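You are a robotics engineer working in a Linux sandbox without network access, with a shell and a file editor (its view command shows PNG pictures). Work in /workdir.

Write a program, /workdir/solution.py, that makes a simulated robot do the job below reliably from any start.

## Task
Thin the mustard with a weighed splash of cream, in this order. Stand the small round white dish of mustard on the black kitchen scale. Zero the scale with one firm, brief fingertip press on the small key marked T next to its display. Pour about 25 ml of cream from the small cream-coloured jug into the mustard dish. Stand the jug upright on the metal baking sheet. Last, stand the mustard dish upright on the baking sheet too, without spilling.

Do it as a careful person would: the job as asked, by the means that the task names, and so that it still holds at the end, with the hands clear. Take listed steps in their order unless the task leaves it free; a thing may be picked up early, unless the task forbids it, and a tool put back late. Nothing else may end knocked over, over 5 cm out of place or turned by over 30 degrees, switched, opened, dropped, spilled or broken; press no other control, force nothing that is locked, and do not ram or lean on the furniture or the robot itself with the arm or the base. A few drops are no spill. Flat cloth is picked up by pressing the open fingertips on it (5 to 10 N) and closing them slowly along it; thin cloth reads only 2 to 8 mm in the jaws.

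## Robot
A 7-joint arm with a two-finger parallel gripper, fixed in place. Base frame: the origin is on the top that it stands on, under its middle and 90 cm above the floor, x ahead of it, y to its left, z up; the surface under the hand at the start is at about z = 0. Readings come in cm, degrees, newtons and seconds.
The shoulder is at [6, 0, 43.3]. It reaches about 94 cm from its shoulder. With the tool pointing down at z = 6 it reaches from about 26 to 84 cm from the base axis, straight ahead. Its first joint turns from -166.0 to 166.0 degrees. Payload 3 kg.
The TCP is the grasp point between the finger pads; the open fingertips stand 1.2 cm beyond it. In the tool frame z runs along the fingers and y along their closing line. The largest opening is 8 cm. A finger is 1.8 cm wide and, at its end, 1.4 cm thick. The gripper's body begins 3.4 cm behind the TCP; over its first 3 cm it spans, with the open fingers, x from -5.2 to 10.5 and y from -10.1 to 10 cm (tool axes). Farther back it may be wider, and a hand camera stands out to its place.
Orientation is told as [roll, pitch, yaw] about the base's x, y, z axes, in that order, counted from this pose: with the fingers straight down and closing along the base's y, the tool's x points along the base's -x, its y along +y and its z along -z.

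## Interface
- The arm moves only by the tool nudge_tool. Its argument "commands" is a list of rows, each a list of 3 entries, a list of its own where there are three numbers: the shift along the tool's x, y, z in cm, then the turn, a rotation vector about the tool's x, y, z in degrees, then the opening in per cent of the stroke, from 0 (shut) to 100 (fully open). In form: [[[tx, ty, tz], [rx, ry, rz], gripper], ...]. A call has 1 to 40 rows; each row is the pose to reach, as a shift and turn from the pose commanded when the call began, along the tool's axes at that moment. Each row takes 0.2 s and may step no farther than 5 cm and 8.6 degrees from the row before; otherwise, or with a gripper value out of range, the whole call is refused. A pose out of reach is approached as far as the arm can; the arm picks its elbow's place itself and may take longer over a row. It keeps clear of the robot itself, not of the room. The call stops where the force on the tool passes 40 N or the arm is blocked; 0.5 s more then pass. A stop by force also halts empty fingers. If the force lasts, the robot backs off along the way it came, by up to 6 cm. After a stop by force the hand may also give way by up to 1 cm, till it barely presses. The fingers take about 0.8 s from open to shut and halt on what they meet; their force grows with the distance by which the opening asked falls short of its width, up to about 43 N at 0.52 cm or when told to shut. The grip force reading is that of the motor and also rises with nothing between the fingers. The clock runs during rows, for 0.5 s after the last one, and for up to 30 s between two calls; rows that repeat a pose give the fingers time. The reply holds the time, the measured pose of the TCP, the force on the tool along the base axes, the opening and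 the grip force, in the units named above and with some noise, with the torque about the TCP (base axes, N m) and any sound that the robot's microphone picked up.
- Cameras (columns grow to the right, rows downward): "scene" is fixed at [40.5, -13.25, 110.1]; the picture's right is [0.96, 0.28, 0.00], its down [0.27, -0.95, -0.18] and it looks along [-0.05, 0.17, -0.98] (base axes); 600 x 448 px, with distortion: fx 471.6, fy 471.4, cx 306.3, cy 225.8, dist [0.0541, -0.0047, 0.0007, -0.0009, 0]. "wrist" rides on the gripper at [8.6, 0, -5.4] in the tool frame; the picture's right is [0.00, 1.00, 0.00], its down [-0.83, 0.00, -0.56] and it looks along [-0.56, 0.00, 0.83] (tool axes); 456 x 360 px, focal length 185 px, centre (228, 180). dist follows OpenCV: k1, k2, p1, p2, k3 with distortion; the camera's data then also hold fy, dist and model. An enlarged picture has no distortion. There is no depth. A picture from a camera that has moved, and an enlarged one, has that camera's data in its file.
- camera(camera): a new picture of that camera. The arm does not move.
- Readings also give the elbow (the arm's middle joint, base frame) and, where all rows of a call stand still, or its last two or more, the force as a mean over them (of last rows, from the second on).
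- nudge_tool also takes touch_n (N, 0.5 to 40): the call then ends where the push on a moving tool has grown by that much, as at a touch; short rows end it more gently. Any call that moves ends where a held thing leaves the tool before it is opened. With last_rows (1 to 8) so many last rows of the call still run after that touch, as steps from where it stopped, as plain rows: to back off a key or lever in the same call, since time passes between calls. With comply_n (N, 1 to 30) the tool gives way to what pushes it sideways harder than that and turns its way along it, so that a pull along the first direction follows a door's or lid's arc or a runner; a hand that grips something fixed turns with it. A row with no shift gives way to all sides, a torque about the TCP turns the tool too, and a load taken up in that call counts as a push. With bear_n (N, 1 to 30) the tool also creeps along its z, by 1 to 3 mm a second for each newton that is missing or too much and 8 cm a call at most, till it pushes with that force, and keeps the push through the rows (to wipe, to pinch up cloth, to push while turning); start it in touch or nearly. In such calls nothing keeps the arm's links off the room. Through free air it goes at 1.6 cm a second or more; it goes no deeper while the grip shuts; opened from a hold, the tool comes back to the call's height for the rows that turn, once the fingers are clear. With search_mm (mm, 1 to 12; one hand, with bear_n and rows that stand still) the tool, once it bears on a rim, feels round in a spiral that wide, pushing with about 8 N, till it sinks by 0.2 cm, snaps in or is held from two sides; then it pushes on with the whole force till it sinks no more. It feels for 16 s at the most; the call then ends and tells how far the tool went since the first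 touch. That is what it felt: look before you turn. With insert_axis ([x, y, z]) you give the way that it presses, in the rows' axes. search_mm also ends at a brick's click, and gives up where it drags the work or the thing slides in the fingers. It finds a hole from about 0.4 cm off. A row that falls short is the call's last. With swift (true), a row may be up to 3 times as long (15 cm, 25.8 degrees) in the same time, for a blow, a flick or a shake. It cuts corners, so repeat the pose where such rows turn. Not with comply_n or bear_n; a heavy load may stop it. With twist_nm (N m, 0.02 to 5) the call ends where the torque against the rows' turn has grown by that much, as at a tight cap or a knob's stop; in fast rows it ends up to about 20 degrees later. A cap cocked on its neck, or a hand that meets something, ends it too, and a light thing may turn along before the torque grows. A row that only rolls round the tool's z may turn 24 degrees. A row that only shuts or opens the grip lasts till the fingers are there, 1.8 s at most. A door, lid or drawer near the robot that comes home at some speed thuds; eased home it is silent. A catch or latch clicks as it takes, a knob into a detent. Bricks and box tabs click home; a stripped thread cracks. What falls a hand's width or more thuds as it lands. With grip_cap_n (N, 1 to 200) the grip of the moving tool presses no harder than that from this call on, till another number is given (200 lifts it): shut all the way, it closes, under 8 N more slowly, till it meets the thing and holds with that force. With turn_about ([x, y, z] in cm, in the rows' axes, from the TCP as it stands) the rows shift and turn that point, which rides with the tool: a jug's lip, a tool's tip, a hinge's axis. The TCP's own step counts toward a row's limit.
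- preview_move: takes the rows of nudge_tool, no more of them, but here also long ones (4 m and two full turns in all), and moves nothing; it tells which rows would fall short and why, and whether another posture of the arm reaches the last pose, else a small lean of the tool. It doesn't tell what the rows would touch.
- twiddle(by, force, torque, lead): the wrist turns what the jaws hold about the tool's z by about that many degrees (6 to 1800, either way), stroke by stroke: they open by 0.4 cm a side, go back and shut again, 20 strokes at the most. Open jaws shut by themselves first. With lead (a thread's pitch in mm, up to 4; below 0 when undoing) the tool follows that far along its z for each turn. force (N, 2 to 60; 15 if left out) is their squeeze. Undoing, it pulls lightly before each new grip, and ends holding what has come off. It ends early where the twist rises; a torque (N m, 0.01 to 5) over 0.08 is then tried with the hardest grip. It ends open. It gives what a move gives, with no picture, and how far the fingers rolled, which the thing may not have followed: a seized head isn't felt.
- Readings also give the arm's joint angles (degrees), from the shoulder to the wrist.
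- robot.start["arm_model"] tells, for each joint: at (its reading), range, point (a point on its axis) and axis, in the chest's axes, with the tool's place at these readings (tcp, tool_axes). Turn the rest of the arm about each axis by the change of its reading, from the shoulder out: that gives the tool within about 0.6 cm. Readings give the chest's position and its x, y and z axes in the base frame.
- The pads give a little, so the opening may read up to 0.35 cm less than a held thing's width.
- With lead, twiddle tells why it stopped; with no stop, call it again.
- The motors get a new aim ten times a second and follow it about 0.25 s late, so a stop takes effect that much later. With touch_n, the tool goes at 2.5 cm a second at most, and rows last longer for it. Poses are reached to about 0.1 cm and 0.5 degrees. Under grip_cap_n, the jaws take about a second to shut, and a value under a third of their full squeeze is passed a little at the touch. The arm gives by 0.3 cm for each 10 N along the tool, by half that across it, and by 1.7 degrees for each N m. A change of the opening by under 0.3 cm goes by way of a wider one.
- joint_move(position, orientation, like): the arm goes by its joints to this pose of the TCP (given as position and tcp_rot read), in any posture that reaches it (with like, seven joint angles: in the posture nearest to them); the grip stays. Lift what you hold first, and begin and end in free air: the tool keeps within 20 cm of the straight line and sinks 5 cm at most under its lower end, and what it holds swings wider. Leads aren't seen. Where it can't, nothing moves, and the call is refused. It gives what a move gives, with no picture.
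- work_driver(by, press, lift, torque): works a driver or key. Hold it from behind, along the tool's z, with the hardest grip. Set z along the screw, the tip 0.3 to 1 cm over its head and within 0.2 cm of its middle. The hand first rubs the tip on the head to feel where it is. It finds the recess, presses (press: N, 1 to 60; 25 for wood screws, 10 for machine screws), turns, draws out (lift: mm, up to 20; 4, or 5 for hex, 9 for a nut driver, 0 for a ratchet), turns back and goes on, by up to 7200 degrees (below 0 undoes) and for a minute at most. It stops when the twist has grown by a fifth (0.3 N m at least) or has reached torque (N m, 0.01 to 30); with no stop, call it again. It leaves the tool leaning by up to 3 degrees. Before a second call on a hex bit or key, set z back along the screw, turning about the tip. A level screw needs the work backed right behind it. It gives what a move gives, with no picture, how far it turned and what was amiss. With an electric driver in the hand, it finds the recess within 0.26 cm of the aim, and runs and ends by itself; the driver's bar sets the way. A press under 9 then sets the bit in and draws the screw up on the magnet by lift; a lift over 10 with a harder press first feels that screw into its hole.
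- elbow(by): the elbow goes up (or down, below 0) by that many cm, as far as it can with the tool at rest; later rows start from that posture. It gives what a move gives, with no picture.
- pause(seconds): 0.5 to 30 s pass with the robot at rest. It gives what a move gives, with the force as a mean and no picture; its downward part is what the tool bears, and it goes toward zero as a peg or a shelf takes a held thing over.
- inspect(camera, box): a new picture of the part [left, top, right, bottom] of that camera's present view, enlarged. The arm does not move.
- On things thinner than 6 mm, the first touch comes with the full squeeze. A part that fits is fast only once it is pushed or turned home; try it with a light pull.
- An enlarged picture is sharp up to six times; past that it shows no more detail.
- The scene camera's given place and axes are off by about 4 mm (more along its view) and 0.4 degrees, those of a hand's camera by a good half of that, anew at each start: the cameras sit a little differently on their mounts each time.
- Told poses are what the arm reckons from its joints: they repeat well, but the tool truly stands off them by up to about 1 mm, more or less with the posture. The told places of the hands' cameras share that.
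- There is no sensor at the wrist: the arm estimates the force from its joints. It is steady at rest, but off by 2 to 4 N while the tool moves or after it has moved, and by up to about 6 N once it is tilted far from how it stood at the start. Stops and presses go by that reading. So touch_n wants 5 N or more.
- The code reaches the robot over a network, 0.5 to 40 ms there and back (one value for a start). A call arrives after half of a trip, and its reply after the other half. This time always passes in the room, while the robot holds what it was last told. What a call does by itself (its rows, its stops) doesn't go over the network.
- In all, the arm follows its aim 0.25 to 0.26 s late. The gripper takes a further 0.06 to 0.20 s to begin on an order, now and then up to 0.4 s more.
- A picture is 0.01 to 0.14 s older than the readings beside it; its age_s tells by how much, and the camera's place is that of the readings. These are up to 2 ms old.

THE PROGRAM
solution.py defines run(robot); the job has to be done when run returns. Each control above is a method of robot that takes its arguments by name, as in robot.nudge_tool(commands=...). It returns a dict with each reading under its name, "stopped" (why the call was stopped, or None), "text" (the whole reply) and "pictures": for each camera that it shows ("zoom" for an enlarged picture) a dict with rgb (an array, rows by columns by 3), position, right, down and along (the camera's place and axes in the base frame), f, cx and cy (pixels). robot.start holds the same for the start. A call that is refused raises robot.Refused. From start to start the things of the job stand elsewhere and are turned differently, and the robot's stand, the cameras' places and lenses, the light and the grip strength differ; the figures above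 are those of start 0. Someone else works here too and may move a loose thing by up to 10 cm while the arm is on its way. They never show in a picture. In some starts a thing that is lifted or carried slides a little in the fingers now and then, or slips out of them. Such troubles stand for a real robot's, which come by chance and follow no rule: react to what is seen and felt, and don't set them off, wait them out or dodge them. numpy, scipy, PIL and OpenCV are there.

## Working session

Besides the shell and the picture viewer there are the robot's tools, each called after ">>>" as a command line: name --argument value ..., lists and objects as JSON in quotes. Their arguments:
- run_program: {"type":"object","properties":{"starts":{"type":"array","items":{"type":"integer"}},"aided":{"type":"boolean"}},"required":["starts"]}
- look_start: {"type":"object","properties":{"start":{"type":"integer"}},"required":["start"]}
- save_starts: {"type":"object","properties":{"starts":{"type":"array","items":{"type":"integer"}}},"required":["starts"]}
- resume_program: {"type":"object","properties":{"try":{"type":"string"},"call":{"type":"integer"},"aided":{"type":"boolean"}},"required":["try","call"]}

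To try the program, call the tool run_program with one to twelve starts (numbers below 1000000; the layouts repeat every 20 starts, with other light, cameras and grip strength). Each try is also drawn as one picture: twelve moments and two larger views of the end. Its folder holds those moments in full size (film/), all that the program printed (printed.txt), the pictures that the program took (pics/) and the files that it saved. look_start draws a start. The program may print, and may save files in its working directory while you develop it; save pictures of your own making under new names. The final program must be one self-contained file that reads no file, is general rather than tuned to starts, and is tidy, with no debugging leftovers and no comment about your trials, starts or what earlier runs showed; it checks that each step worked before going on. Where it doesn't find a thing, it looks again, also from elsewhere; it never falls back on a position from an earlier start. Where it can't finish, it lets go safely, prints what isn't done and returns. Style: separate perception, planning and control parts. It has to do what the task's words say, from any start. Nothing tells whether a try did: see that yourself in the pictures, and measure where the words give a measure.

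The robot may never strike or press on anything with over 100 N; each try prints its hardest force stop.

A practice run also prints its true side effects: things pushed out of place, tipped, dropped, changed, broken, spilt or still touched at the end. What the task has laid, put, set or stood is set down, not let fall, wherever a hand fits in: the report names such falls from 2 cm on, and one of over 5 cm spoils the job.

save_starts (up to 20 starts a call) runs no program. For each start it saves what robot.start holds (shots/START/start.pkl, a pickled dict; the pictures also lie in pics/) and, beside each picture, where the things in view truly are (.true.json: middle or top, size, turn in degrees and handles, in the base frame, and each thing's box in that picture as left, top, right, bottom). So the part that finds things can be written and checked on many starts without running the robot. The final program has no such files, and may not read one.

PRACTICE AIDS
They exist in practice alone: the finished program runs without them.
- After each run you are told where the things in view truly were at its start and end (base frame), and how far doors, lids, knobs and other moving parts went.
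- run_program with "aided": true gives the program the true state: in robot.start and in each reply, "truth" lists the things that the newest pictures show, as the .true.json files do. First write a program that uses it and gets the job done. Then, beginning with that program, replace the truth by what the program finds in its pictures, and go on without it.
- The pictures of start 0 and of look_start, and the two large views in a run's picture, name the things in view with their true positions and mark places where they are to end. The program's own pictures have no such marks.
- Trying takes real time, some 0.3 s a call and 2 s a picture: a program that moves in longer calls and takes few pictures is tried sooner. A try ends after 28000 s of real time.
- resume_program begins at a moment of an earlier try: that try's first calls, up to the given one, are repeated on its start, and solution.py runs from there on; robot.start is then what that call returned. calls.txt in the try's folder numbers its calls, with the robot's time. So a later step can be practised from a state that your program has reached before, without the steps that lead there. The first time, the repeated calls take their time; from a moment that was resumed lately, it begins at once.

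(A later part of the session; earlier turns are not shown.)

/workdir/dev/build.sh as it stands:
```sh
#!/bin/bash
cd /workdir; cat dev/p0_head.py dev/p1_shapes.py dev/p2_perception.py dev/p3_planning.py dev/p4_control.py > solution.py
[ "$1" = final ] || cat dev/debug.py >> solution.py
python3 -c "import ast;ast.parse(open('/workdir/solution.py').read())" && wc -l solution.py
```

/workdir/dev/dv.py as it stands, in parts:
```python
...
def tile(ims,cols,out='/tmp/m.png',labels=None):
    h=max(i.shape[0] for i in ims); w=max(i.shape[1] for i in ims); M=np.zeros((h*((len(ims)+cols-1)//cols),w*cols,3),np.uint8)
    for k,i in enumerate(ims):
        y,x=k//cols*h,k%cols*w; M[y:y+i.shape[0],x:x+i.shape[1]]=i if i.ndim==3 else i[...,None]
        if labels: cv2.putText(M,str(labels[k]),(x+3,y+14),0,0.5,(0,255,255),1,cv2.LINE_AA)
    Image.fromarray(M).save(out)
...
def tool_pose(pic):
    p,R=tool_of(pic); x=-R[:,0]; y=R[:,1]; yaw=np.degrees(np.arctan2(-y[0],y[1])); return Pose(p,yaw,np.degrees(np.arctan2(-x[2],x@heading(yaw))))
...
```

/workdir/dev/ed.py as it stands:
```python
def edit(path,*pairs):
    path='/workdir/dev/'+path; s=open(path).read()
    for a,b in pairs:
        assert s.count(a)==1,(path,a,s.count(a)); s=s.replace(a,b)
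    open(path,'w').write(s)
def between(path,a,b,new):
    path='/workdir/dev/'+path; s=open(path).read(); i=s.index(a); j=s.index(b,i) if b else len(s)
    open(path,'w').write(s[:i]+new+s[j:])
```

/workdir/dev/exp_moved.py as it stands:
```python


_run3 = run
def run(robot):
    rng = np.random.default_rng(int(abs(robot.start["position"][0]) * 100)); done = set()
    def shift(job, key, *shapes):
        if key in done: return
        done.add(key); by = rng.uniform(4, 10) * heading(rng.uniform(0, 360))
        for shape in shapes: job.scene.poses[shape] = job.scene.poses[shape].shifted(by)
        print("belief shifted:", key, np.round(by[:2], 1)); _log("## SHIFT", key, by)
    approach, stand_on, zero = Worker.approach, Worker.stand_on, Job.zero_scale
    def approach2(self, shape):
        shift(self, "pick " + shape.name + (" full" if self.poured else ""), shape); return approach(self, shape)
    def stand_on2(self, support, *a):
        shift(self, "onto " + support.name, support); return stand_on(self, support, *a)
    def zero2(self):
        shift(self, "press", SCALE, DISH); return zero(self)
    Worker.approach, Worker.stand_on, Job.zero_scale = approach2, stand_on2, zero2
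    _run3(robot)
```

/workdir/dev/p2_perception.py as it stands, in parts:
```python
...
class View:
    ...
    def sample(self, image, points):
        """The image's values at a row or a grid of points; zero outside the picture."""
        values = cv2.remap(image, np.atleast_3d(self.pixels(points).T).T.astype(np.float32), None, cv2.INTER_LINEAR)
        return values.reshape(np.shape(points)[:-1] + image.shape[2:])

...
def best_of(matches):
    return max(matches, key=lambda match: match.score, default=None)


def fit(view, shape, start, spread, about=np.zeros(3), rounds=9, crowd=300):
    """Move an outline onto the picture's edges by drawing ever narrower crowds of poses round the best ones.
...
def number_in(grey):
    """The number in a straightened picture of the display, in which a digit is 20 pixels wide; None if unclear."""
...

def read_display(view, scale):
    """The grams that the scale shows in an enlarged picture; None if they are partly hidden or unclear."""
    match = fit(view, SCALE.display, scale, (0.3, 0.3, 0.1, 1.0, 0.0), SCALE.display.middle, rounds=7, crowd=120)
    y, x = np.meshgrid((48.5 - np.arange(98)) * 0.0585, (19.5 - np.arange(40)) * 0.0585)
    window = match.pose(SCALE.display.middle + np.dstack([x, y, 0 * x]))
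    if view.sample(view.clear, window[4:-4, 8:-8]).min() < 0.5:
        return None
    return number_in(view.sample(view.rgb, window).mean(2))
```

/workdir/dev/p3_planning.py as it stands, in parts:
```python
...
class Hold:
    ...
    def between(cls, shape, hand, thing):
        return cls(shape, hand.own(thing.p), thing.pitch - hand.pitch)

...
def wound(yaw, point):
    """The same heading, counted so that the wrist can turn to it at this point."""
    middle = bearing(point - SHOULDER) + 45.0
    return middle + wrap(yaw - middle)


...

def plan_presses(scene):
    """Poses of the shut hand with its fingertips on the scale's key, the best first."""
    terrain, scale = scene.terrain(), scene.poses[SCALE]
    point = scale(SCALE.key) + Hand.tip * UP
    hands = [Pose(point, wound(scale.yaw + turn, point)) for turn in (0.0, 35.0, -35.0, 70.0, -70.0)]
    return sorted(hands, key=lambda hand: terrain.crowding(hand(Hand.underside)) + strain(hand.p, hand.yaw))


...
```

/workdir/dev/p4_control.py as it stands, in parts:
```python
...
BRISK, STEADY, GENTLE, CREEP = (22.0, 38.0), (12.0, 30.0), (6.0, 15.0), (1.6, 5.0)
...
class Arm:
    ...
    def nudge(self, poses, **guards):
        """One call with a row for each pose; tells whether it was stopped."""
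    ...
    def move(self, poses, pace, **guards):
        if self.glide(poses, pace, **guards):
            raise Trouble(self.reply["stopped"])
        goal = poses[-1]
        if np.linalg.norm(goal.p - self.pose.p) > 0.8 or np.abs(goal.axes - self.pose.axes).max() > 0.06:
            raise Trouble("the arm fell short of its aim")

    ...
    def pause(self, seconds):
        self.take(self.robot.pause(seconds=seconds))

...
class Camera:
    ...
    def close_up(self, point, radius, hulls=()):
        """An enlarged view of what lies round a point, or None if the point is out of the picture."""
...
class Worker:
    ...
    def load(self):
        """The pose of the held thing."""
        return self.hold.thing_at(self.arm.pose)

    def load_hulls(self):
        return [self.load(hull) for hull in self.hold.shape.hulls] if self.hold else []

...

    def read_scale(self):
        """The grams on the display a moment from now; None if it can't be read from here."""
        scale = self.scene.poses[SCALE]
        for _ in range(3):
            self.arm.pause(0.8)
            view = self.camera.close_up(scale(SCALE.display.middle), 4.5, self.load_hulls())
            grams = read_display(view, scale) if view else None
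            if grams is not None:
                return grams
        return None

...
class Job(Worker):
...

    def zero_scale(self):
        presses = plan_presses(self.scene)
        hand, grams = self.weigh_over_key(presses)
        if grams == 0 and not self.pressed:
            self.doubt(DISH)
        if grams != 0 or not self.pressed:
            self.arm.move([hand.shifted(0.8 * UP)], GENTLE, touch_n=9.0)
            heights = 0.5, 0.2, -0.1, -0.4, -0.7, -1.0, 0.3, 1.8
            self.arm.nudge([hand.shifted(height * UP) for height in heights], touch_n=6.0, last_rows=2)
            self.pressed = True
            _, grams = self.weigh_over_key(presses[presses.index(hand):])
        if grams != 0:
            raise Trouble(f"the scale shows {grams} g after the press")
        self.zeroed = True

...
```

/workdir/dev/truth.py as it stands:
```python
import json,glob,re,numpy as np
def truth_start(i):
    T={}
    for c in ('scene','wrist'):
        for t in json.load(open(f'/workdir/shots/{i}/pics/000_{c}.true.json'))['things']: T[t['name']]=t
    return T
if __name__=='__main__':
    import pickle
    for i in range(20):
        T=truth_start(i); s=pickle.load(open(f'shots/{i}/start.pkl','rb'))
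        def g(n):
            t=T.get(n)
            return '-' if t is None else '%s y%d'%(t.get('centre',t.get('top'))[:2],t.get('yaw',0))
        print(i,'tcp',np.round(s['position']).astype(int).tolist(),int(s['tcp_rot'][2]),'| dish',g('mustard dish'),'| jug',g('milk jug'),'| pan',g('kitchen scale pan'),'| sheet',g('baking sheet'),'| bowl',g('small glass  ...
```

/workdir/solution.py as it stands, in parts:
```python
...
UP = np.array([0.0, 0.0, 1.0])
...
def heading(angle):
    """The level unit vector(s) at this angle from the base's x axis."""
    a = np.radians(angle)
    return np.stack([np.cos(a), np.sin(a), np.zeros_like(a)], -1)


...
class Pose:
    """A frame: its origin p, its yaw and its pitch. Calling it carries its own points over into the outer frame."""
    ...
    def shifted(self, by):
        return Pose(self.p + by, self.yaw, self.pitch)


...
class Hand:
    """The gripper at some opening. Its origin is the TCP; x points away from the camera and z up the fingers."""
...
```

```bash
cd /workdir && cat > /tmp/e4.py <<'EOF'
exec(open('/workdir/dev/ed.py').read())
between('p2_perception.py','def read_display(view, scale):',None,'''def display_pose(view, scale):
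    """The scale's pose next to its known one, from an enlarged picture of its display."""
    starts = [scale] + [scale.shifted(by) for by in 0.6 * heading(scale.yaw + np.arange(45.0, 360.0, 90.0))]
    spread, middle = (0.3, 0.3, 0.1, 1.0, 0.0), SCALE.display.middle
    return best_of(fit(view, SCALE.display, start, spread, middle, rounds=7, crowd=120) for start in starts).pose


def read_display(view, scale):
    """The grams that the scale shows in an enlarged picture; None if they are partly hidden or unclear."""
    y, x = np.meshgrid((48.5 - np.arange(98)) * 0.0585, (19.5 - np.arange(40)) * 0.0585)
    window = display_pose(view, scale)(SCALE.display.middle + np.dstack([x, y, 0 * x]))
    if view.sample(view.clear, window[4:-4, 8:-8]).min() < 0.5:
        return None
    return number_in(view.sample(view.rgb, window).mean(2))
''')
edit('p3_planning.py',
('''def plan_presses(scene):
    """Poses of the shut hand with its fingertips on the scale's key, the best first."""
    terrain, scale = scene.terrain(), scene.poses[SCALE]
    point = scale(SCALE.key) + Hand.tip * UP
    hands = [Pose(point, wound(scale.yaw + turn, point)) for turn in (0.0, 35.0, -35.0, 70.0, -70.0)]
''','''def pressing(scale, yaw):
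    """The pose of the shut hand with its fingertips on the scale's key."""
    point = scale(SCALE.key) + Hand.tip * UP
    return Pose(point, wound(yaw, point))


def plan_presses(scene):
    """The poses from which the key may be pressed, the best first."""
    terrain, scale = scene.terrain(), scene.poses[SCALE]
    hands = [pressing(scale, scale.yaw + turn) for turn in (0.0, 35.0, -35.0, 70.0, -70.0)]
'''))
edit('p4_control.py',
('''    def read_scale(self):
        """The grams on the display a moment from now; None if it can't be read from here."""
        scale = self.scene.poses[SCALE]
        for _ in range(3):
            self.arm.pause(0.8)
            view = self.camera.close_up(scale(SCALE.display.middle), 4.5, self.load_hulls())
            grams = read_display(view, scale) if view else None
''','''    def display_view(self):
        return self.camera.close_up(self.scene.poses[SCALE](SCALE.display.middle), 4.5, self.load_hulls())

    def read_scale(self):
        """The grams on the display a moment from now; None if it can't be read from here."""
        for _ in range(3):
            self.arm.pause(0.8)
            view = self.display_view()
            grams = read_display(view, self.scene.poses[SCALE]) if view else None
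'''),
('''    def zero_scale(self):
''','''    def press_key(self):
        """One firm, brief press from where the hand hovers, aimed by a close look at the display beside the key."""
        hand = pressing(display_pose(self.display_view(), self.scene.poses[SCALE]), self.arm.pose.yaw)
        self.arm.move([hand.shifted(0.8 * UP)], GENTLE, touch_n=9.0)
        heights = 0.5, 0.2, -0.1, -0.4, -0.7, -1.0, 0.3, 1.8
        self.arm.nudge([hand.shifted(height * UP) for height in heights], touch_n=6.0, last_rows=2)
        self.pressed = True

    def zero_scale(self):
'''),
('''            self.arm.move([hand.shifted(0.8 * UP)], GENTLE, touch_n=9.0)
            heights = 0.5, 0.2, -0.1, -0.4, -0.7, -1.0, 0.3, 1.8
            self.arm.nudge([hand.shifted(height * UP) for height in heights], touch_n=6.0, last_rows=2)
            self.pressed = True
            _, grams''','''            self.press_key()
            _, grams'''))
EOF
python3 /tmp/e4.py && dev/build.sh final && cp solution.py dev/solution_v6.py && grep -n 'def press_key' -B12 -A24 solution.py; grep -h -A1 -B1 click runs/021_start6[0-3]/log.txt | cut -c1-200; grep -n 'click' runs/021_start60/calls.txt | cut -c1-600
```

```text
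1315 solution.py
1206-        self.pick(DISH)
1207-        self.stand_on(SCALE, 1.0)
1208-
1209-    def weigh_over_key(self, presses):
1210-        """The first of these pressing poses from above which the display can be read, and what it shows."""
1211-        for hand in presses:
1212-            self.arm.travel(hovering(hand), 0.0)
1213-            grams = self.weigh()
1214-            if grams is not None:
1215-                return hand, grams
1216-        raise Trouble("the display can't be read")
1217-
1218:    def press_key(self):
1219-        """One firm, brief press from where the hand hovers, aimed by a close look at the display beside the key."""
1220-        hand = pressing(display_pose(self.display_view(), self.scene.poses[SCALE]), self.arm.pose.yaw)
1221-        self.arm.move([hand.shifted(0.8 * UP)], GENTLE, touch_n=9.0)
1222-        heights = 0.5, 0.2, -0.1, -0.4, -0.7, -1.0, 0.3, 1.8
1223-        self.arm.nudge([hand.shifted(height * UP) for height in heights], touch_n=6.0, last_rows=2)
1224-        self.pressed = True
1225-
1226-    def zero_scale(self):
1227-        presses = plan_presses(self.scene)
1228-        hand, grams = self.weigh_over_key(presses)
1229-        if grams == 0 and not self.pressed:
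1230-            self.doubt(DISH)
1231-        if grams != 0 or not self.pressed:
1232-            self.press_key()
1233-            _, grams = self.weigh_over_key(presses[presses.index(hand):])
1234-        if grams != 0:
1235-            raise Trouble(f"the scale shows {grams} g after the press")
1236-        self.zeroed = True
1237-
1238-    def pour_cream(self):
1239-        self.pick(JUG)
1240-        waiting = stand_by(self.scene, self.sides[0])
1241-        self.carry(waiting, 1.0)
1242-        dish = close_pose(self.camera.view(self.load_hulls()), DISH, Pose(self.scene.poses[DISH].p, waiting.yaw), 0.5)
  69.4 P([44.4, 11.4, 4.1] y-0 p0) w0.00 g31 q [14, 37, -2, 146, -24, -3, 36] F [0, 0, 1]  
  71.9 P([44.4, 11.3, 5.8] y-0 p-0) w0.00 g32 q [12, 34, -1, 148, -23, -1, 35] F [1, 1, -2]  click
  73.6 P([44.4, 11.3, 13.4] y-0 p-0) w0.00 g32 q [2, 18, 10, 154, -19, 9, 31] F [0, 0, -1]  
--
  74.8 P([44.2, 11.4, 4.1] y-0 p-0) w0.00 g25 q [18, 37, 1, 147, 11, -4, 8] F [0, 0, 2]  
  77.3 P([44.2, 11.4, 5.9] y0 p-0) w0.00 g26 q [18, 33, 1, 149, 10, -2, 8] F [0, -1, 0]  click
  79.1 P([44.2, 11.4, 13.5] y0 p-0) w0.00 g26 q [23, 18, -4, 154, 9, 8, 10] F [-1, 0, -1]  
--
  65.3 P([44.4, 6.4, 4.1] y0 p-0) w0.00 g22 q [9, 36, -1, 149, -6, -5, 14] F [0, 1, 0]  
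  68.0 P([44.3, 6.3, 5.8] y0 p-0) w0.00 g22 q [9, 33, -1, 151, -6, -4, 14] F [1, 0, -1]  click
  69.7 P([44.2, 6.3, 13.5] y0 p-0) w0.00 g23 q [6, 17, 2, 156, -5, 7, 13] F [0, 1, -2]  
--
  69.0 P([44.4, 6.4, 4.1] y-0 p0) w0.00 g30 q [9, 36, 0, 149, -2, -5, 11] F [0, 2, 1]  
  71.6 P([44.3, 6.3, 5.9] y-0 p-0) w0.00 g31 q [10, 33, -1, 151, -2, -4, 11] F [-1, 3, 0]  click
  73.3 P([44.3, 6.4, 13.5] y-0 p-0) w0.00 g31 q [8, 17, 1, 156, -1, 7, 10] F [0, 1, 1]  
```

```bash
cd /workdir && dev/build.sh && cat dev/exp_moved.py >> solution.py
```

```text
1388 solution.py
```

>>> run_program --starts '[5]' --aided true

```text
start 5: the program ran to its end; ended at 590 s after 320 calls; force stops 0; side effects: none; picture: runs/023_start5/film.png
truly, at the start (base frame, cm): mustard dish middle [54.2, 35.0, 1.6], turned -177.0 degrees; kitchen scale pan top [54.8, 17.0, 1.8], turned -90.0 degrees; kitchen scale tare button middle [44.4, 11.5, 1.9], slid to -0.0 (shut 0.0, open 0.2); milk jug middle [40.7, 43.2, 5.0], turned 134.0 degrees; baking sheet top [48.5, -9.5, 0.4], turned 0.0 degrees; baking sheet middle [48.5, -9.5, 0.9], turned 0.0 degrees; kitchen scale middle [53.0, 17.0, 0.9], turned -90.0 degrees; teaspoon middle [22.5, 7.0, 0.7], turned -2.0 degrees; spoon middle [24.5, 11.5, 0.9], turned 6.0 degrees
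truly, at the end (base frame, cm): mustard dish middle [40.7, -9.7, 2.0], turned 81.0 degrees; kitchen scale pan top [54.8, 17.0, 1.8], turned -90.0 degrees; kitchen scale tare button middle [44.4, 11.5, 1.9], slid to -0.0 (shut 0.0, open 0.2); milk jug middle [54.9, -8.4, 5.4], turned -123.0 degrees; baking sheet top [48.5, -9.5, 0.4], turned 0.0 degrees; baking sheet middle [48.5, -9.5, 0.9], turned 0.0 degrees; whisk middle [25.0, -10.5, 2.7], turned -87.0 degrees; kitchen scale middle [53.0, 17.0, 0.9], turned -90.0 degrees; tongs middle [18.9, -11.2, 1.5], turned -92.0 degrees; teaspoon middle [22.5, 7.0, 0.7], turned -2.0 degrees; spoon middle [24.5, 11.5, 0.9], turned 6.0 degrees
truly, parts that move: kitchen scale tare button slides from 0 (shut) to 2 (open) mm: -0 at the start, -0 to -0 on the way, -0 at the end
belief shifted: pick mustard dish [ 7.1 -2.2]
trouble: approach the mustard dish is not where it was
belief shifted: onto scale [ 0.2 -9. ]
trouble: stand_on the scale may have been moved
belief shifted: press [-1.2 -8.2]
trouble: zero_scale the display can't be read
belief shifted: pick jug [-0.9 -5.4]
trouble: approach the jug is not where it was
trouble: carry stopped in row 15: the held thing left the tool; the commanded pose is now the measured one
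belief shifted: onto baking sheet [-6.2  1.4]
trouble: stand_on the baking sheet may have been moved
belief shifted: pick jug full [ 1.7 -6. ]
trouble: approach the jug is not where it was
belief shifted: pick mustard dish full [-4.5 -6.9]
trouble: approach the mustard dish is not where it was
Done: 25 g of cream is in the mustard; the jug and the dish stand on the baking sheet.
```

```bash
cd /workdir && grep -B1 -A1 click runs/023_start5/log.txt | cut -c1-160; dev/build.sh final; cmp solution.py dev/solution_v6.py
```

```text
 228.3 P([44.4, 11.5, 4.0] y-0 p-0) w0.00 g16 q [19, 37, 2, 146, 17, -4, 3] F [-1, -2, -1]  
 230.8 P([44.3, 11.6, 5.9] y-0 p-0) w0.00 g16 q [20, 33, 1, 148, 18, -2, 3] F [1, -1, -1]  click
 232.6 P([44.4, 11.6, 13.5] y-0 p-0) w0.00 g15 q [28, 18, -7, 154, 15, 9, 6] F [1, -1, 0]  
1315 solution.py
```

```bash
cd /workdir && cmp solution.py dev/solution_v6.py && grep -c '_log\|pickle\|open(' solution.py; tail -12 solution.py
```

```text
0
        return hitch


def run(robot):
    job = Job(robot)
    hitch = job.finish()
    if hitch is None:
        print(f"Done: {job.cream} g of cream is in the mustard; the jug and the dish stand on the baking sheet.")
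        return
    with suppress(robot.Refused):
        job.free_hand()
    print(f"Stopped, as {hitch}. Not done: " + "; ".join(words for words, _ in job.steps_left()) + ".")
```

>>> run_program --starts '[72,73,74,75,76,77,78,79,80,81,82,83]'

```text
start 72: the program ran to its end; ended at 223 s after 151 calls; force stops 0; side effects: none; picture: runs/024_start72/film.png
truly, at the start (base frame, cm): mustard dish middle [38.5, 40.1, 1.6], turned 58.0 degrees; kitchen scale pan top [54.8, 17.0, 1.8], turned -90.0 degrees; kitchen scale tare button middle [44.4, 11.5, 1.9], slid to -0.0 (shut 0.0, open 0.2); milk jug middle [13.6, 40.9, 5.0], turned 158.0 degrees; baking sheet top [48.5, -9.5, 0.4], turned 0.0 degrees; small glass bowl middle [31.4, 55.8, 2.3], turned -90.0 degrees; spoon middle [24.5, 11.5, 0.9], turned 6.0 degrees; teaspoon middle [22.5, 7.0, 0.7], turned -2.0 degrees; rectangular dish middle [27.3, 75.3, 3.4], turned -90.0 degrees; kitchen scale middle [53.0, 17.0, 0.9], turned -90.0 degrees
truly, at the end (base frame, cm): mustard dish middle [40.1, -9.5, 2.0], turned 27.0 degrees; kitchen scale pan top [54.8, 17.0, 1.8], turned -90.0 degrees; kitchen scale tare button middle [44.4, 11.5, 1.9], slid to -0.0 (shut 0.0, open 0.2); milk jug middle [55.0, -8.1, 5.4], turned -121.0 degrees; baking sheet top [48.5, -9.5, 0.4], turned 0.0 degrees; baking sheet middle [48.5, -9.5, 0.9], turned 0.0 degrees; whisk middle [25.0, -10.5, 2.7], turned -87.0 degrees; kitchen scale middle [53.0, 17.0, 0.9], turned -90.0 degrees; tongs middle [18.9, -11.2, 1.5], turned -92.0 degrees; teaspoon middle [22.5, 7.0, 0.7], turned -2.0 degrees; spoon middle [24.5, 11.5, 0.9], turned 6.0 degrees
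truly, parts that move: kitchen scale tare button slides from 0 (shut) to 2 (open) mm: -0 at the start, -0 to -0 on the way, -0 at the end
Done: 26 g of cream is in the mustard; the jug and the dish stand on the baking sheet.

start 73: the program ran to its end; ended at 288 s after 195 calls; force stops 0; side effects: none; picture: runs/024_start73/film.png
truly, at the start (base frame, cm): mustard dish middle [64.0, -7.6, 1.6], turned -107.0 degrees; kitchen scale pan top [54.3, -23.2, 1.8], turned -135.0 degrees; kitchen scale tare button middle [43.1, -19.7, 1.9], slid to -0.0 (shut 0.0, open 0.2); milk jug middle [46.6, 4.1, 5.0], turned -132.0 degrees; baking sheet top [31.1, -37.5, 0.4], turned -45.0 degrees; baking sheet middle [31.1, -37.5, 0.9], turned -45.0 degrees; whisk middle [13.8, -21.6, 2.7], turned -132.0 degrees; tongs middle [9.0, -17.7, 1.5], turned -137.0 degrees; teaspoon middle [24.4, -7.4, 0.7], turned -47.0 degrees
truly, at the end (base frame, cm): mustard dish middle [25.9, -32.1, 2.0], turned 160.0 degrees; kitchen scale pan top [54.3, -23.2, 1.8], turned -135.0 degrees; kitchen scale tare button middle [43.1, -19.7, 1.9], slid to -0.0 (shut 0.0, open 0.2); milk jug middle [36.4, -41.2, 5.4], turned -167.0 degrees; baking sheet top [31.1, -37.5, 0.4], turned -45.0 degrees; baking sheet middle [31.1, -37.5, 0.9], turned -45.0 degrees; whisk middle [13.8, -21.6, 2.7], turned -132.0 degrees; kitchen scale middle [53.0, -21.9, 0.9], turned -135.0 degrees; tongs middle [9.0, -17.7, 1.5], turned -137.0 degrees; teaspoon middle [24.4, -7.4, 0.7], turned -47.0 degrees; spoon middle [29.0, -5.7, 0.9], turned -39.0 degrees
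truly, parts that move: kitchen scale tare button slides from 0 (shut) to 2 (open) mm: -0 at the start, -0 to -0 on the way, -0 at the end
Done: 25 g of cream is in the mustard; the jug and the dish stand on the baking sheet.

start 74: the program ran to its end; ended at 231 s after 155 calls; force stops 0; side effects: none; picture: runs/024_start74/film.png
truly, at the start (base frame, cm): mustard dish middle [22.2, 44.5, 1.6], turned 37.0 degrees; kitchen scale pan top [40.9, 36.6, 1.8], turned -45.0 degrees; kitchen scale tare button middle [37.4, 25.4, 1.9], slid to -0.0 (shut 0.0, open 0.2); milk jug middle [7.8, 34.0, 5.0], turned -160.0 degrees; baking sheet top [55.2, 13.4, 0.4], turned 45.0 degrees; kitchen scale middle [39.6, 35.4, 0.9], turned -45.0 degrees; zucchini stick middle [18.3, 69.2, 1.9], turned -65.0 degrees; zucchini stick middle [29.0, 71.2, 1.9], turned -71.0 degrees; spoon middle [23.3, 11.3, 0.9], turned 51.0 degrees; zucchini stick middle [28.1, 74.5, 1.8], turned -72.0 degrees
truly, at the end (base frame, cm): mustard dish middle [49.4, 7.7, 2.0], turned 36.0 degrees; kitchen scale pan top [40.9, 36.6, 1.8], turned -45.0 degrees; kitchen scale tare button middle [37.4, 25.4, 1.9], slid to -0.0 (shut 0.0, open 0.2); milk jug middle [58.6, 19.2, 5.4], turned -77.0 degrees; baking sheet top [55.2, 13.4, 0.4], turned 45.0 degrees; baking sheet middle [55.2, 13.4, 0.9], turned 45.0 degrees; whisk middle [39.2, -3.9, 2.7], turned -42.0 degrees; kitchen scale middle [39.6, 35.4, 0.9], turned -45.0 degrees; tongs middle [35.4, -8.6, 1.5], turned -47.0 degrees; teaspoon middle [25.1, 6.7, 0.7], turned 43.0 degrees; spoon middle [23.3, 11.3, 0.9], turned 51.0 degrees
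truly, parts that move: kitchen scale tare button slides from 0 (shut) to 2 (open) mm: -0 at the start, -0 to -0 on the way, -0 at the end
Done: 25 g of cream is in the mustard; the jug and the dish stand on the baking sheet.

start 75: the program ran to its end; ended at 316 s after 183 calls; force stops 0; side effects: none; picture: runs/024_start75/film.png
truly, at the start (base frame, cm): mustard dish middle [51.3, 35.6, 1.6], turned 21.0 degrees; kitchen scale pan top [54.8, 17.0, 1.8], turned -90.0 degrees; kitchen scale tare button middle [44.4, 11.5, 1.9], slid to -0.0 (shut 0.0, open 0.2); milk jug middle [29.2, 27.4, 5.0], turned 48.0 degrees; baking sheet top [48.5, -9.5, 0.4], turned 0.0 degrees; kitchen scale middle [53.0, 17.0, 0.9], turned -90.0 degrees; baking sheet middle [48.5, -9.5, 0.9], turned 0.0 degrees; spoon middle [24.5, 11.5, 0.9], turned 6.0 degrees; teaspoon middle [22.5, 7.0, 0.7], turned -2.0 degrees; whisk middle [25.0, -10.5, 2.7], turned -87.0 degrees; tongs middle [18.9, -11.2, 1.5], turned -92.0 degrees
truly, at the end (base frame, cm): mustard dish middle [40.2, -9.5, 2.0], turned -9.0 degrees; kitchen scale pan top [54.8, 17.0, 1.8], turned -90.0 degrees; kitchen scale tare button middle [44.4, 11.5, 1.9], slid to -0.0 (shut 0.0, open 0.2); milk jug middle [55.2, -8.1, 5.4], turned -122.0 degrees; baking sheet top [48.5, -9.5, 0.4], turned 0.0 degrees; baking sheet middle [48.5, -9.5, 0.9], turned 0.0 degrees; whisk middle [25.0, -10.5, 2.7], turned -87.0 degrees; kitchen scale middle [53.0, 17.0, 0.9], turned -90.0 degrees; tongs middle [18.9, -11.2, 1.5], turned -92.0 degrees; teaspoon middle [22.5, 7.0, 0.7], turned -2.0 degrees; spoon middle [24.5, 11.5, 0.9], turned 6.0 degrees
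truly, parts that move: kitchen scale tare button slides from 0 (shut) to 2 (open) mm: -0 at the start, -0 to -0 on the way, -0 at the end
Done: 25 g of cream is in the mustard; the jug and the dish stand on the baking sheet.

start 76: the program ran to its end; ended at 214 s after 154 calls; force stops 0; side effects: none; picture: runs/024_start76/film.png
truly, at the start (base frame, cm): mustard dish middle [58.3, 32.7, 1.6], turned -96.0 degrees; kitchen scale pan top [54.8, 17.0, 1.8], turned -90.0 degrees; kitchen scale tare button middle [44.4, 11.5, 1.9], slid to -0.0 (shut 0.0, open 0.2); milk jug middle [27.0, 38.7, 5.0], turned -118.0 degrees; baking sheet top [48.5, -9.5, 0.4], turned 0.0 degrees; kitchen scale middle [53.0, 17.0, 0.9], turned -90.0 degrees; small glass bowl middle [31.4, 55.8, 2.3], turned -90.0 degrees; spoon middle [24.5, 11.5, 0.9], turned 6.0 degrees; teaspoon middle [22.5, 7.0, 0.7], turned -2.0 degrees; zucchini stick middle [61.9, 56.0, 1.9], turned -110.0 degrees
truly, at the end (base frame, cm): mustard dish middle [40.2, -9.3, 2.0], turned -127.0 degrees; kitchen scale pan top [54.8, 17.0, 1.8], turned -90.0 degrees; kitchen scale tare button middle [44.4, 11.5, 1.9], slid to -0.0 (shut 0.0, open 0.2); milk jug middle [55.2, -8.0, 5.4], turned -122.0 degrees; baking sheet top [48.5, -9.5, 0.4], turned 0.0 degrees; baking sheet middle [48.5, -9.5, 0.9], turned 0.0 degrees; whisk middle [25.0, -10.5, 2.7], turned -87.0 degrees; kitchen scale middle [53.0, 17.0, 0.9], turned -90.0 degrees; tongs middle [18.9, -11.2, 1.5], turned -92.0 degrees; teaspoon middle [22.5, 7.0, 0.7], turned -2.0 degrees; spoon middle [24.5, 11.5, 0.9], turned 6.0 degrees
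truly, parts that move: kitchen scale tare button slides from 0 (shut) to 2 (open) mm: -0 at the start, -0 to -0 on the way, -0 at the end
Done: 25 g of cream is in the mustard; the jug and the dish stand on the baking sheet.

start 77: the program ran to its end; ended at 202 s after 86 calls; force stops 0; side effects: milk jug tipped; spilled 94 ml or g; something was spilt; picture: runs/024_start77/film.png
truly, at the start (base frame, cm): mustard dish middle [54.0, 8.7, 1.6], turned 105.0 degrees; kitchen scale pan top [54.3, -23.2, 1.8], turned -135.0 degrees; kitchen scale tare button middle [43.1, -19.7, 1.9], slid to -0.0 (shut 0.0, open 0.2); milk jug middle [45.5, -2.8, 5.0], turned 120.0 degrees; baking sheet top [31.1, -37.5, 0.4], turned -45.0 degrees; small glass bowl middle [65.2, 20.8, 2.3], turned -135.0 degrees; spoon middle [29.0, -5.7, 0.9], turned -39.0 degrees
truly, at the end (base frame, cm): mustard dish middle [55.7, -24.9, 3.4], turned 75.0 degrees; kitchen scale pan top [54.3, -23.2, 1.8], turned -135.0 degrees; kitchen scale tare button middle [43.1, -19.7, 1.9], slid to -0.0 (shut 0.0, open 0.2); milk jug middle [38.5, -9.7, 3.2], turned -129.0 degrees; baking sheet top [31.1, -37.5, 0.4], turned -45.0 degrees
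truly, parts that move: kitchen scale tare button slides from 0 (shut) to 2 (open) mm: -0 at the start, -0 to -0 on the way, -0 at the end
Stopped, as found no upright jug. Not done: pour the cream; stand the jug on the baking sheet; stand the dish on the baking sheet.

start 78: the program ran to its end; ended at 226 s after 159 calls; force stops 0; side effects: none; picture: runs/024_start78/film.png
truly, at the start (base frame, cm): mustard dish middle [53.6, 38.3, 1.6], turned 156.0 degrees; kitchen scale pan top [54.8, 22.0, 1.8], turned -90.0 degrees; kitchen scale tare button middle [44.4, 16.5, 1.9], slid to -0.0 (shut 0.0, open 0.2); milk jug middle [39.9, 43.1, 5.0], turned 137.0 degrees; baking sheet top [48.5, -4.5, 0.4], turned 0.0 degrees; small glass bowl middle [31.4, 60.8, 2.3], turned -90.0 degrees; spoon middle [24.5, 16.5, 0.9], turned 6.0 degrees; teaspoon middle [22.5, 12.0, 0.7], turned -2.0 degrees
truly, at the end (base frame, cm): mustard dish middle [39.9, -4.4, 2.0], turned 112.0 degrees; kitchen scale pan top [54.8, 22.0, 1.8], turned -90.0 degrees; kitchen scale tare button middle [44.4, 16.5, 1.9], slid to -0.0 (shut 0.0, open 0.2); milk jug middle [54.7, -2.9, 5.4], turned -121.0 degrees; baking sheet top [48.5, -4.5, 0.4], turned 0.0 degrees; baking sheet middle [48.5, -4.5, 0.9], turned 0.0 degrees; whisk middle [25.0, -5.5, 2.7], turned -87.0 degrees; kitchen scale middle [53.0, 22.0, 0.9], turned -90.0 degrees; tongs middle [18.9, -6.2, 1.5], turned -92.0 degrees; teaspoon middle [22.5, 12.0, 0.7], turned -2.0 degrees; spoon middle [24.5, 16.5, 0.9], turned 6.0 degrees
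truly, parts that move: kitchen scale tare button slides from 0 (shut) to 2 (open) mm: -0 at the start, -0 to -0 on the way, -0 at the end
Done: 26 g of cream is in the mustard; the jug and the dish stand on the baking sheet.

start 79: the program ran to its end; ended at 237 s after 158 calls; force stops 0; side effects: none; picture: runs/024_start79/film.png
truly, at the start (base frame, cm): mustard dish middle [50.0, 32.6, 1.6], turned 84.0 degrees; kitchen scale pan top [54.8, 17.0, 1.8], turned -90.0 degrees; kitchen scale tare button middle [44.4, 11.5, 1.9], slid to -0.0 (shut 0.0, open 0.2); milk jug middle [27.8, 29.8, 5.0], turned 34.0 degrees; baking sheet top [48.5, -9.5, 0.4], turned 0.0 degrees; small glass bowl middle [31.4, 55.8, 2.3], turned -90.0 degrees
truly, at the end (base frame, cm): mustard dish middle [40.2, -6.3, 2.0], turned 69.0 degrees; kitchen scale pan top [54.8, 17.0, 1.8], turned -90.0 degrees; kitchen scale tare button middle [44.4, 11.5, 1.9], slid to -0.0 (shut 0.0, open 0.2); milk jug middle [54.3, -6.2, 5.4], turned 177.0 degrees; baking sheet top [48.5, -9.5, 0.4], turned 0.0 degrees; baking sheet middle [48.5, -9.5, 0.9], turned 0.0 degrees; whisk middle [25.0, -10.5, 2.7], turned -87.0 degrees; kitchen scale middle [53.0, 17.0, 0.9], turned -90.0 degrees; tongs middle [18.9, -11.2, 1.5], turned -92.0 degrees; teaspoon middle [22.5, 7.0, 0.7], turned -2.0 degrees; spoon middle [24.5, 11.5, 0.9], turned 6.0 degrees
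truly, parts that move: kitchen scale tare button slides from 0 (shut) to 2 (open) mm: -0 at the start, -0 to -0 on the way, -0 at the end
Done: 25 g of cream is in the mustard; the jug and the dish stand on the baking sheet.

start 80: the program ran to its end; ended at 222 s after 153 calls; force stops 0; side effects: none; picture: runs/024_start80/film.png
truly, at the start (base frame, cm): mustard dish middle [52.8, 33.8, 1.6], turned -176.0 degrees; kitchen scale pan top [54.8, 17.0, 1.8], turned -90.0 degrees; kitchen scale tare button middle [44.4, 11.5, 1.9], slid to -0.0 (shut 0.0, open 0.2); milk jug middle [21.8, 22.1, 5.0], turned 151.0 degrees; baking sheet top [48.5, -9.5, 0.4], turned 0.0 degrees; kitchen scale middle [53.0, 17.0, 0.9], turned -90.0 degrees; spoon middle [24.5, 11.5, 0.9], turned 6.0 degrees; teaspoon middle [22.5, 7.0, 0.7], turned -2.0 degrees; baking sheet middle [48.5, -9.5, 0.9], turned 0.0 degrees; whisk middle [25.0, -10.5, 2.7], turned -87.0 degrees
truly, at the end (base frame, cm): mustard dish middle [41.0, -6.3, 2.0], turned 158.0 degrees; kitchen scale pan top [54.8, 17.0, 1.8], turned -90.0 degrees; kitchen scale tare button middle [44.4, 11.5, 1.9], slid to -0.0 (shut 0.0, open 0.2); milk jug middle [55.1, -7.8, 5.4], turned -122.0 degrees; baking sheet top [48.5, -9.5, 0.4], turned 0.0 degrees; baking sheet middle [48.5, -9.5, 0.9], turned 0.0 degrees; whisk middle [25.0, -10.5, 2.7], turned -87.0 degrees; kitchen scale middle [53.0, 17.0, 0.9], turned -90.0 degrees; tongs middle [18.9, -11.2, 1.5], turned -92.0 degrees; teaspoon middle [22.5, 7.0, 0.7], turned -2.0 degrees; spoon middle [24.5, 11.5, 0.9], turned 6.0 degrees
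truly, parts that move: kitchen scale tare button slides from 0 (shut) to 2 (open) mm: -0 at the start, -0 to -0 on the way, -0 at the end
Done: 25 g of cream is in the mustard; the jug and the dish stand on the baking sheet.

start 81: the program ran to its end; ended at 236 s after 163 calls; force stops 0; side effects: none; picture: runs/024_start81/film.png
truly, at the start (base frame, cm): mustard dish middle [43.3, 47.5, 1.6], turned -96.0 degrees; kitchen scale pan top [54.8, 17.0, 1.8], turned -90.0 degrees; kitchen scale tare button middle [44.4, 11.5, 1.9], slid to -0.0 (shut 0.0, open 0.2); milk jug middle [13.3, 33.4, 5.0], turned -174.0 degrees; baking sheet top [48.5, -9.5, 0.4], turned 0.0 degrees; small glass bowl middle [31.4, 55.8, 2.3], turned -90.0 degrees; spoon middle [24.5, 11.5, 0.9], turned 6.0 degrees; kitchen scale middle [53.0, 17.0, 0.9], turned -90.0 degrees; teaspoon middle [22.5, 7.0, 0.7], turned -2.0 degrees
truly, at the end (base frame, cm): mustard dish middle [40.2, -9.3, 2.0], turned -128.0 degrees; kitchen scale pan top [54.8, 17.0, 1.8], turned -90.0 degrees; kitchen scale tare button middle [44.4, 11.5, 1.9], slid to -0.0 (shut 0.0, open 0.2); milk jug middle [55.2, -8.0, 5.4], turned -122.0 degrees; baking sheet top [48.5, -9.5, 0.4], turned 0.0 degrees; baking sheet middle [48.5, -9.5, 0.9], turned 0.0 degrees; whisk middle [25.0, -10.5, 2.7], turned -87.0 degrees; kitchen scale middle [53.0, 17.0, 0.9], turned -90.0 degrees; tongs middle [18.9, -11.2, 1.5], turned -92.0 degrees; teaspoon middle [22.5, 7.0, 0.7], turned -2.0 degrees; spoon middle [24.5, 11.5, 0.9], turned 6.0 degrees
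truly, parts that move: kitchen scale tare button slides from 0 (shut) to 2 (open) mm: -0 at the start, -0 to -0 on the way, -0 at the end
Done: 25 g of cream is in the mustard; the jug and the dish stand on the baking sheet.

start 82: the program ran to its end; ended at 217 s after 152 calls; force stops 0; side effects: none; picture: runs/024_start82/film.png
truly, at the start (base frame, cm): mustard dish middle [62.0, 29.8, 1.6], turned -147.0 degrees; kitchen scale pan top [54.8, 12.0, 1.8], turned -90.0 degrees; kitchen scale tare button middle [44.4, 6.5, 1.9], slid to -0.0 (shut 0.0, open 0.2); milk jug middle [16.3, 29.5, 5.0], turned -82.0 degrees; baking sheet top [48.5, -14.5, 0.4], turned 0.0 degrees; baking sheet middle [48.5, -14.5, 0.9], turned 0.0 degrees; kitchen scale middle [53.0, 12.0, 0.9], turned -90.0 degrees; whisk middle [25.0, -15.5, 2.7], turned -87.0 degrees; spoon middle [24.5, 6.5, 0.9], turned 6.0 degrees; teaspoon middle [22.5, 2.0, 0.7], turned -2.0 degrees
truly, at the end (base frame, cm): mustard dish middle [40.1, -14.5, 2.0], turned -178.0 degrees; kitchen scale pan top [54.8, 12.0, 1.8], turned -90.0 degrees; kitchen scale tare button middle [44.4, 6.5, 1.9], slid to -0.0 (shut 0.0, open 0.2); milk jug middle [55.0, -13.1, 5.4], turned -122.0 degrees; baking sheet top [48.5, -14.5, 0.4], turned 0.0 degrees; baking sheet middle [48.5, -14.5, 0.9], turned 0.0 degrees; whisk middle [25.0, -15.5, 2.7], turned -87.0 degrees; kitchen scale middle [53.0, 12.0, 0.9], turned -90.0 degrees; tongs middle [18.9, -16.2, 1.5], turned -92.0 degrees; teaspoon middle [22.5, 2.0, 0.7], turned -2.0 degrees; spoon middle [24.5, 6.5, 0.9], turned 6.0 degrees
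truly, parts that move: kitchen scale tare button slides from 0 (shut) to 2 (open) mm: -0 at the start, -0 to -0 on the way, -0 at the end
Done: 25 g of cream is in the mustard; the jug and the dish stand on the baking sheet.

start 83: the program ran to its end; ended at 231 s after 157 calls; force stops 0; side effects: none; picture: runs/024_start83/film.png
truly, at the start (base frame, cm): mustard dish middle [44.3, 38.4, 1.6], turned -89.0 degrees; kitchen scale pan top [54.8, 12.0, 1.8], turned -90.0 degrees; kitchen scale tare button middle [44.4, 6.5, 1.9], slid to -0.0 (shut 0.0, open 0.2); milk jug middle [22.5, 28.1, 5.0], turned 7.0 degrees; baking sheet top [55.1, -15.0, 0.4], turned 170.0 degrees; kitchen scale middle [53.0, 12.0, 0.9], turned -90.0 degrees; spoon middle [24.5, 6.5, 0.9], turned 6.0 degrees; small glass bowl middle [31.4, 50.8, 2.3], turned -90.0 degrees; zucchini stick middle [61.9, 51.0, 1.9], turned -110.0 degrees; teaspoon middle [22.5, 2.0, 0.7], turned -2.0 degrees; zucchini stick middle [70.9, 44.8, 1.9], turned -116.0 degrees
truly, at the end (base frame, cm): mustard dish middle [63.3, -13.3, 2.0], turned 163.0 degrees; kitchen scale pan top [54.8, 12.0, 1.8], turned -90.0 degrees; kitchen scale tare button middle [44.4, 6.5, 1.9], slid to -0.0 (shut 0.0, open 0.2); milk jug middle [46.6, -11.8, 5.4], turned -122.0 degrees; baking sheet top [55.1, -15.0, 0.4], turned 170.0 degrees; baking sheet middle [55.1, -15.0, 0.9], turned 170.0 degrees; kitchen scale middle [53.0, 12.0, 0.9], turned -90.0 degrees; whisk middle [25.0, -15.5, 2.7], turned -87.0 degrees; teaspoon middle [22.5, 2.0, 0.7], turned -2.0 degrees; spoon middle [24.5, 6.5, 0.9], turned 6.0 degrees; tongs middle [18.9, -16.2, 1.5], turned -92.0 degrees
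truly, parts that move: kitchen scale tare button slides from 0 (shut) to 2 (open) mm: -0 at the start, -0 to -0 on the way, -0 at the end
Done: 25 g of cream is in the mustard; the jug and the dish stand on the baking sheet.
```

View /workdir/runs/024_start77/film.png

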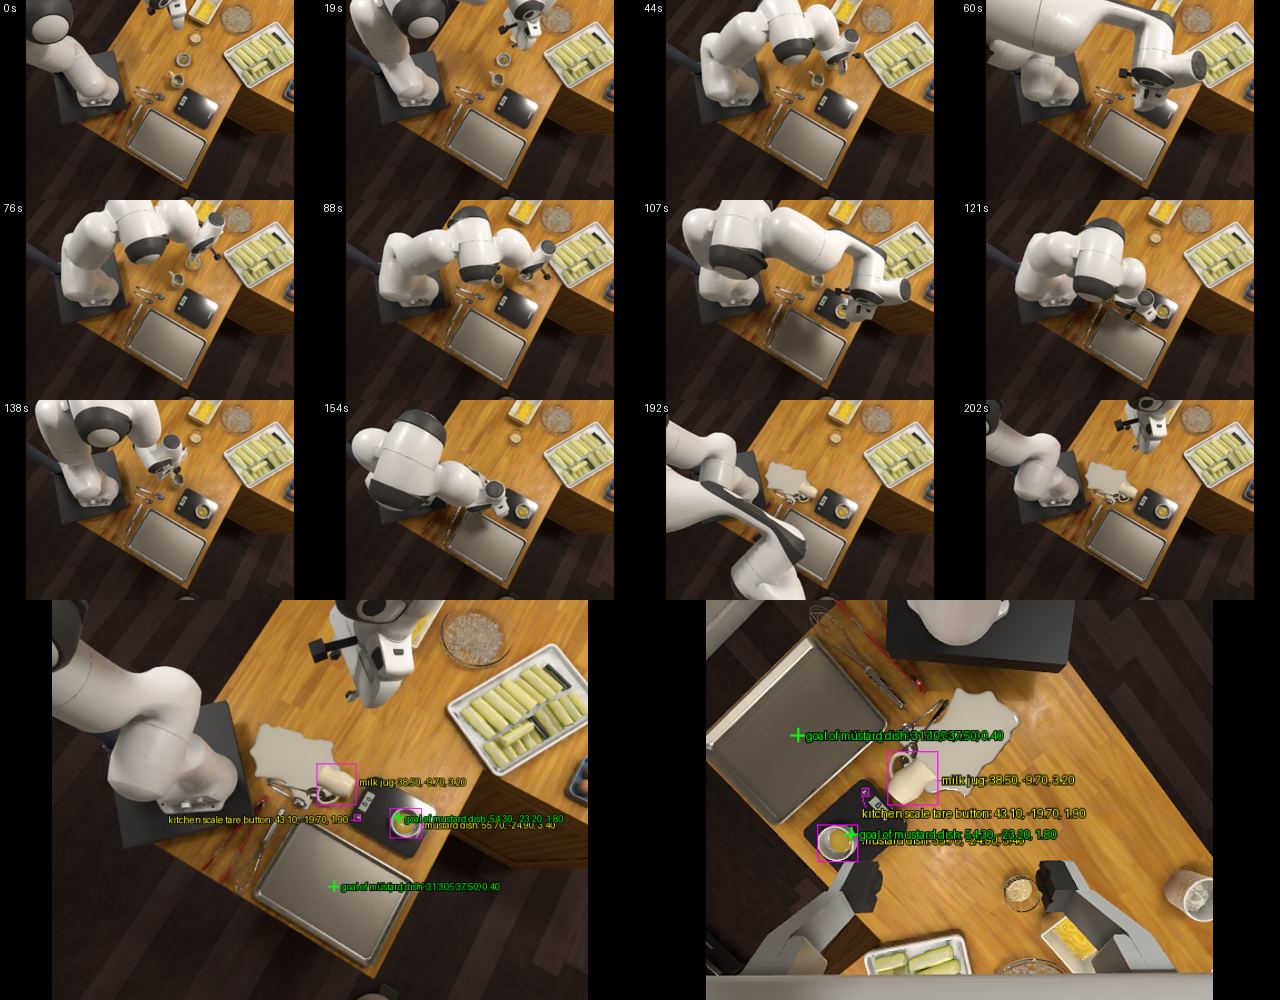

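```bash
cd /workdir; sed -n 36,72p runs/024_start77/calls.txt | cut -c1-260; ls runs/024_start77/pics | grep png | tr '\n' ' '
```

```text
36 93.0 s nudge_tool
37 93.0 s camera
38 93.3 s camera
39 94.9 s nudge_tool
40 94.9 s camera
41 97.2 s nudge_tool
42 97.2 s camera
43 98.4 s nudge_tool
44 100.3 s nudge_tool
45 107.0 s nudge_tool
46 107.1 s camera
47 112.6 s nudge_tool
48 113.9 s pause
49 114.0 s inspect
50 115.5 s pause
51 115.5 s inspect
52 115.8 s inspect
53 120.7 s nudge_tool
54 123.2 s nudge_tool
55 125.0 s nudge_tool
56 126.1 s nudge_tool
57 127.5 s pause
58 127.5 s inspect
59 129.0 s pause
60 129.0 s inspect
61 131.8 s nudge_tool
62 131.8 s camera
63 138.3 s nudge_tool
64 138.3 s camera
65 139.8 s nudge_tool
66 142.8 s nudge_tool
67 144.0 s nudge_tool
68 144.0 s camera
69 146.2 s nudge_tool
70 146.2 s camera
71 149.5 s nudge_tool
72 149.5 s camera
000_scene.png 000_wrist.png 002_wrist.png 005_wrist.png 008_wrist.png 012_wrist.png 017_wrist.png 019_wrist.png 025_wrist.png 028_wrist.png 031_wrist.png 034_wrist.png 039_wrist.png 041_wrist.png 044_wrist.png 046_wrist.png 048_wrist.png 050_wrist.png 052_wrist.png 054_wrist.png 060_wrist.png 064_zoom.png 066_zoom.png 067_zoom.png 075_zoom.png 077_zoom.png 079_wrist.png 082_wrist.png 086_wrist.png 089_wrist.png 091_wrist.png 097_wrist.png 100_wrist.png 103_wrist.png 107_wrist.png 110_wrist.png 
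```

```bash
cd /workdir && sed -n 72,90p runs/024_start77/calls.txt | cut -c1-200; cat > /tmp/s5.py <<'EOF'
exec(open('/workdir/dev/dv.py').read())
d='/workdir/runs/024_start77/pics/'
ims=[];lab=[]
for n in ('082','086','089','091','097','100'):
    pic=load(d+n+'_wrist'); t=tool_pose(pic); print(n,t.p.round(1),round(float(t.yaw)),round(float(t.pitch)))
    ims.append(cv2.resize(np.asarray(pic['rgb']).astype(np.uint8),None,fx=1.3,fy=1.3)); lab.append(n)
tile(ims,2,labels=lab)
EOF
python3 /tmp/s5.py; ls runs/024_start77/film; grep -v 'best\|pic \|held_pose\|camera_offset\|locate' runs/016_start57/log.txt | awk '/>> pour_cream/{f=1} />> meter/{f=0} f' | cut -c1-260
```

```text
72 149.5 s camera
73 153.1 s nudge_tool
74 154.1 s nudge_tool
75 158.4 s nudge_tool
76 161.1 s joint_move
77 161.2 s camera
78 169.1 s nudge_tool
79 169.1 s camera
80 179.3 s nudge_tool
81 179.3 s camera
82 191.6 s nudge_tool
83 193.8 s joint_move
84 193.8 s camera
85 202.3 s nudge_tool
86 202.4 s camera
082 [43.7  0.7 13.5] -61 -4
086 [43.6  0.7  8.1] -61 -4
089 [43.6  0.7 12.9] -61 -4
091 [43.9 -7.4 12.8] -24 -4
097 [36.3 21.2 43.2] 35 28
100 [ 39.4 -15.6  43.2] -25 28
00_0s.png
01_19s.png
02_44s.png
03_60s.png
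04_76s.png
05_88s.png
06_107s.png
07_121s.png
08_138s.png
09_154s.png
10_192s.png
11_202s.png
>> pour_cream
>> pick jug
>> observe jug
 108.7 P([46.1, -4.7, 29.4] y-6 p25) w7.97 g0 q [18, 2, -25, 136, 1, 68, -1] F [0, 0, 1]  
      plan_grasp Scene jug -> [H([5.37, 0.0, -8.5] sw4.0 L0.00) P([46.4, -4.5, 0.0] y-61 p0)]
 116.9 P([43.6, 0.7, 13.5] y-61 p-4) w3.97 g0 q [21, 17, -15, 159, 14, 3, 55] F [1, 0, 3]  
>> confirm jug P([46.4, -4.5, 0.0] y-61 p0)
      close_match view jug P([46.4, -4.5, 0.0] y-61 p0) -> M(P([46.5, -4.6, 0.0] y-61 p0) s0.74 sh0.90)
 118.5 P([43.6, 0.7, 13.5] y-61 p-4) w3.97 g0 q [23, 17, -16, 159, 13, 4, 55] F [1, 0, 2]  
 121.6 P([43.6, 0.7, 8.1] y-61 p-4) w3.97 g0 q [13, 28, -6, 155, 15, -5, 53] F [0, 0, 2]  
 122.7 P([43.6, 0.7, 8.1] y-61 p-4) w1.27 g21 q [13, 28, -6, 155, 15, -5, 53] F [0, 1, 2]  
      gripped_pose view jug P([46.5, -4.6, 0.0] y-61 p0) -> M(P([46.3, -4.4, 0.1] y-61 p0) s0.78 sh0.55)
>> carry P([45.6, -15.0, 1.8] y13 p0) 1.00
      plan_route Scene H([5.16, -0.12, -8.44] sw4.2 L0.00) P([46.3, -4.4, 0.1] y-61 p0) P([45.6, -15.0, 1.8] y13 p0) -> [[P([46.3, -4.4, 4.8] y-61 p0)] [20.. P([48.9, -9.9, 4.8] y-24 p0)] [20.. P([45.6, -15.0, 4.8] y13 p0)]]
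 125.0 P([43.6, 0.6, 12.9] y-61 p-4) w1.27 g21 q [21, 18, -14, 158, 15, 3, 54] F [0, 1, -4]  
 128.8 P([43.8, -7.5, 12.8] y-24 p-5) w1.27 g21 q [-8, 18, -4, 158, -4, -1, 17] F [0, 1, -2]  
 132.4 P([39.9, -16.2, 12.9] y13 p-4) w1.27 g21 q [-43, 18, 10, 158, -24, 0, -22] F [0, 1, -2]  
>> confirm mustard dish P([55.1, -25.1, 1.8] y0 p0)
      close_match view mustard dish P([55.1, -25.1, 1.8] y0 p0) -> M(P([55.8, -25.2, 1.8] y0 p0) s0.69 sh1.00)
 136.2 P([37.6, -29.3, 12.4] y13 p-4) w1.27 g22 q [-67, 24, 18, 148, -24, 8, -41] F [1, 1, -2]  
 141.1 P([42.4, -28.2, 15.7] y13 p26) w1.27 g22 q [-41, 24, 8, 130, -29, 48, -22] F [0, 0, -3]  
 144.5 P([45.8, -27.3, 16.2] y13 p42) w1.27 g21 q [-33, 34, 7, 114, -30, 71, -19] F [-1, 1, -3]  
 147.2 P([48.3, -26.8, 16.1] y13 p52) w1.27 g21 q [-28, 42, 6, 101, -30, 85, -18] F [0, 1, -2]  
```

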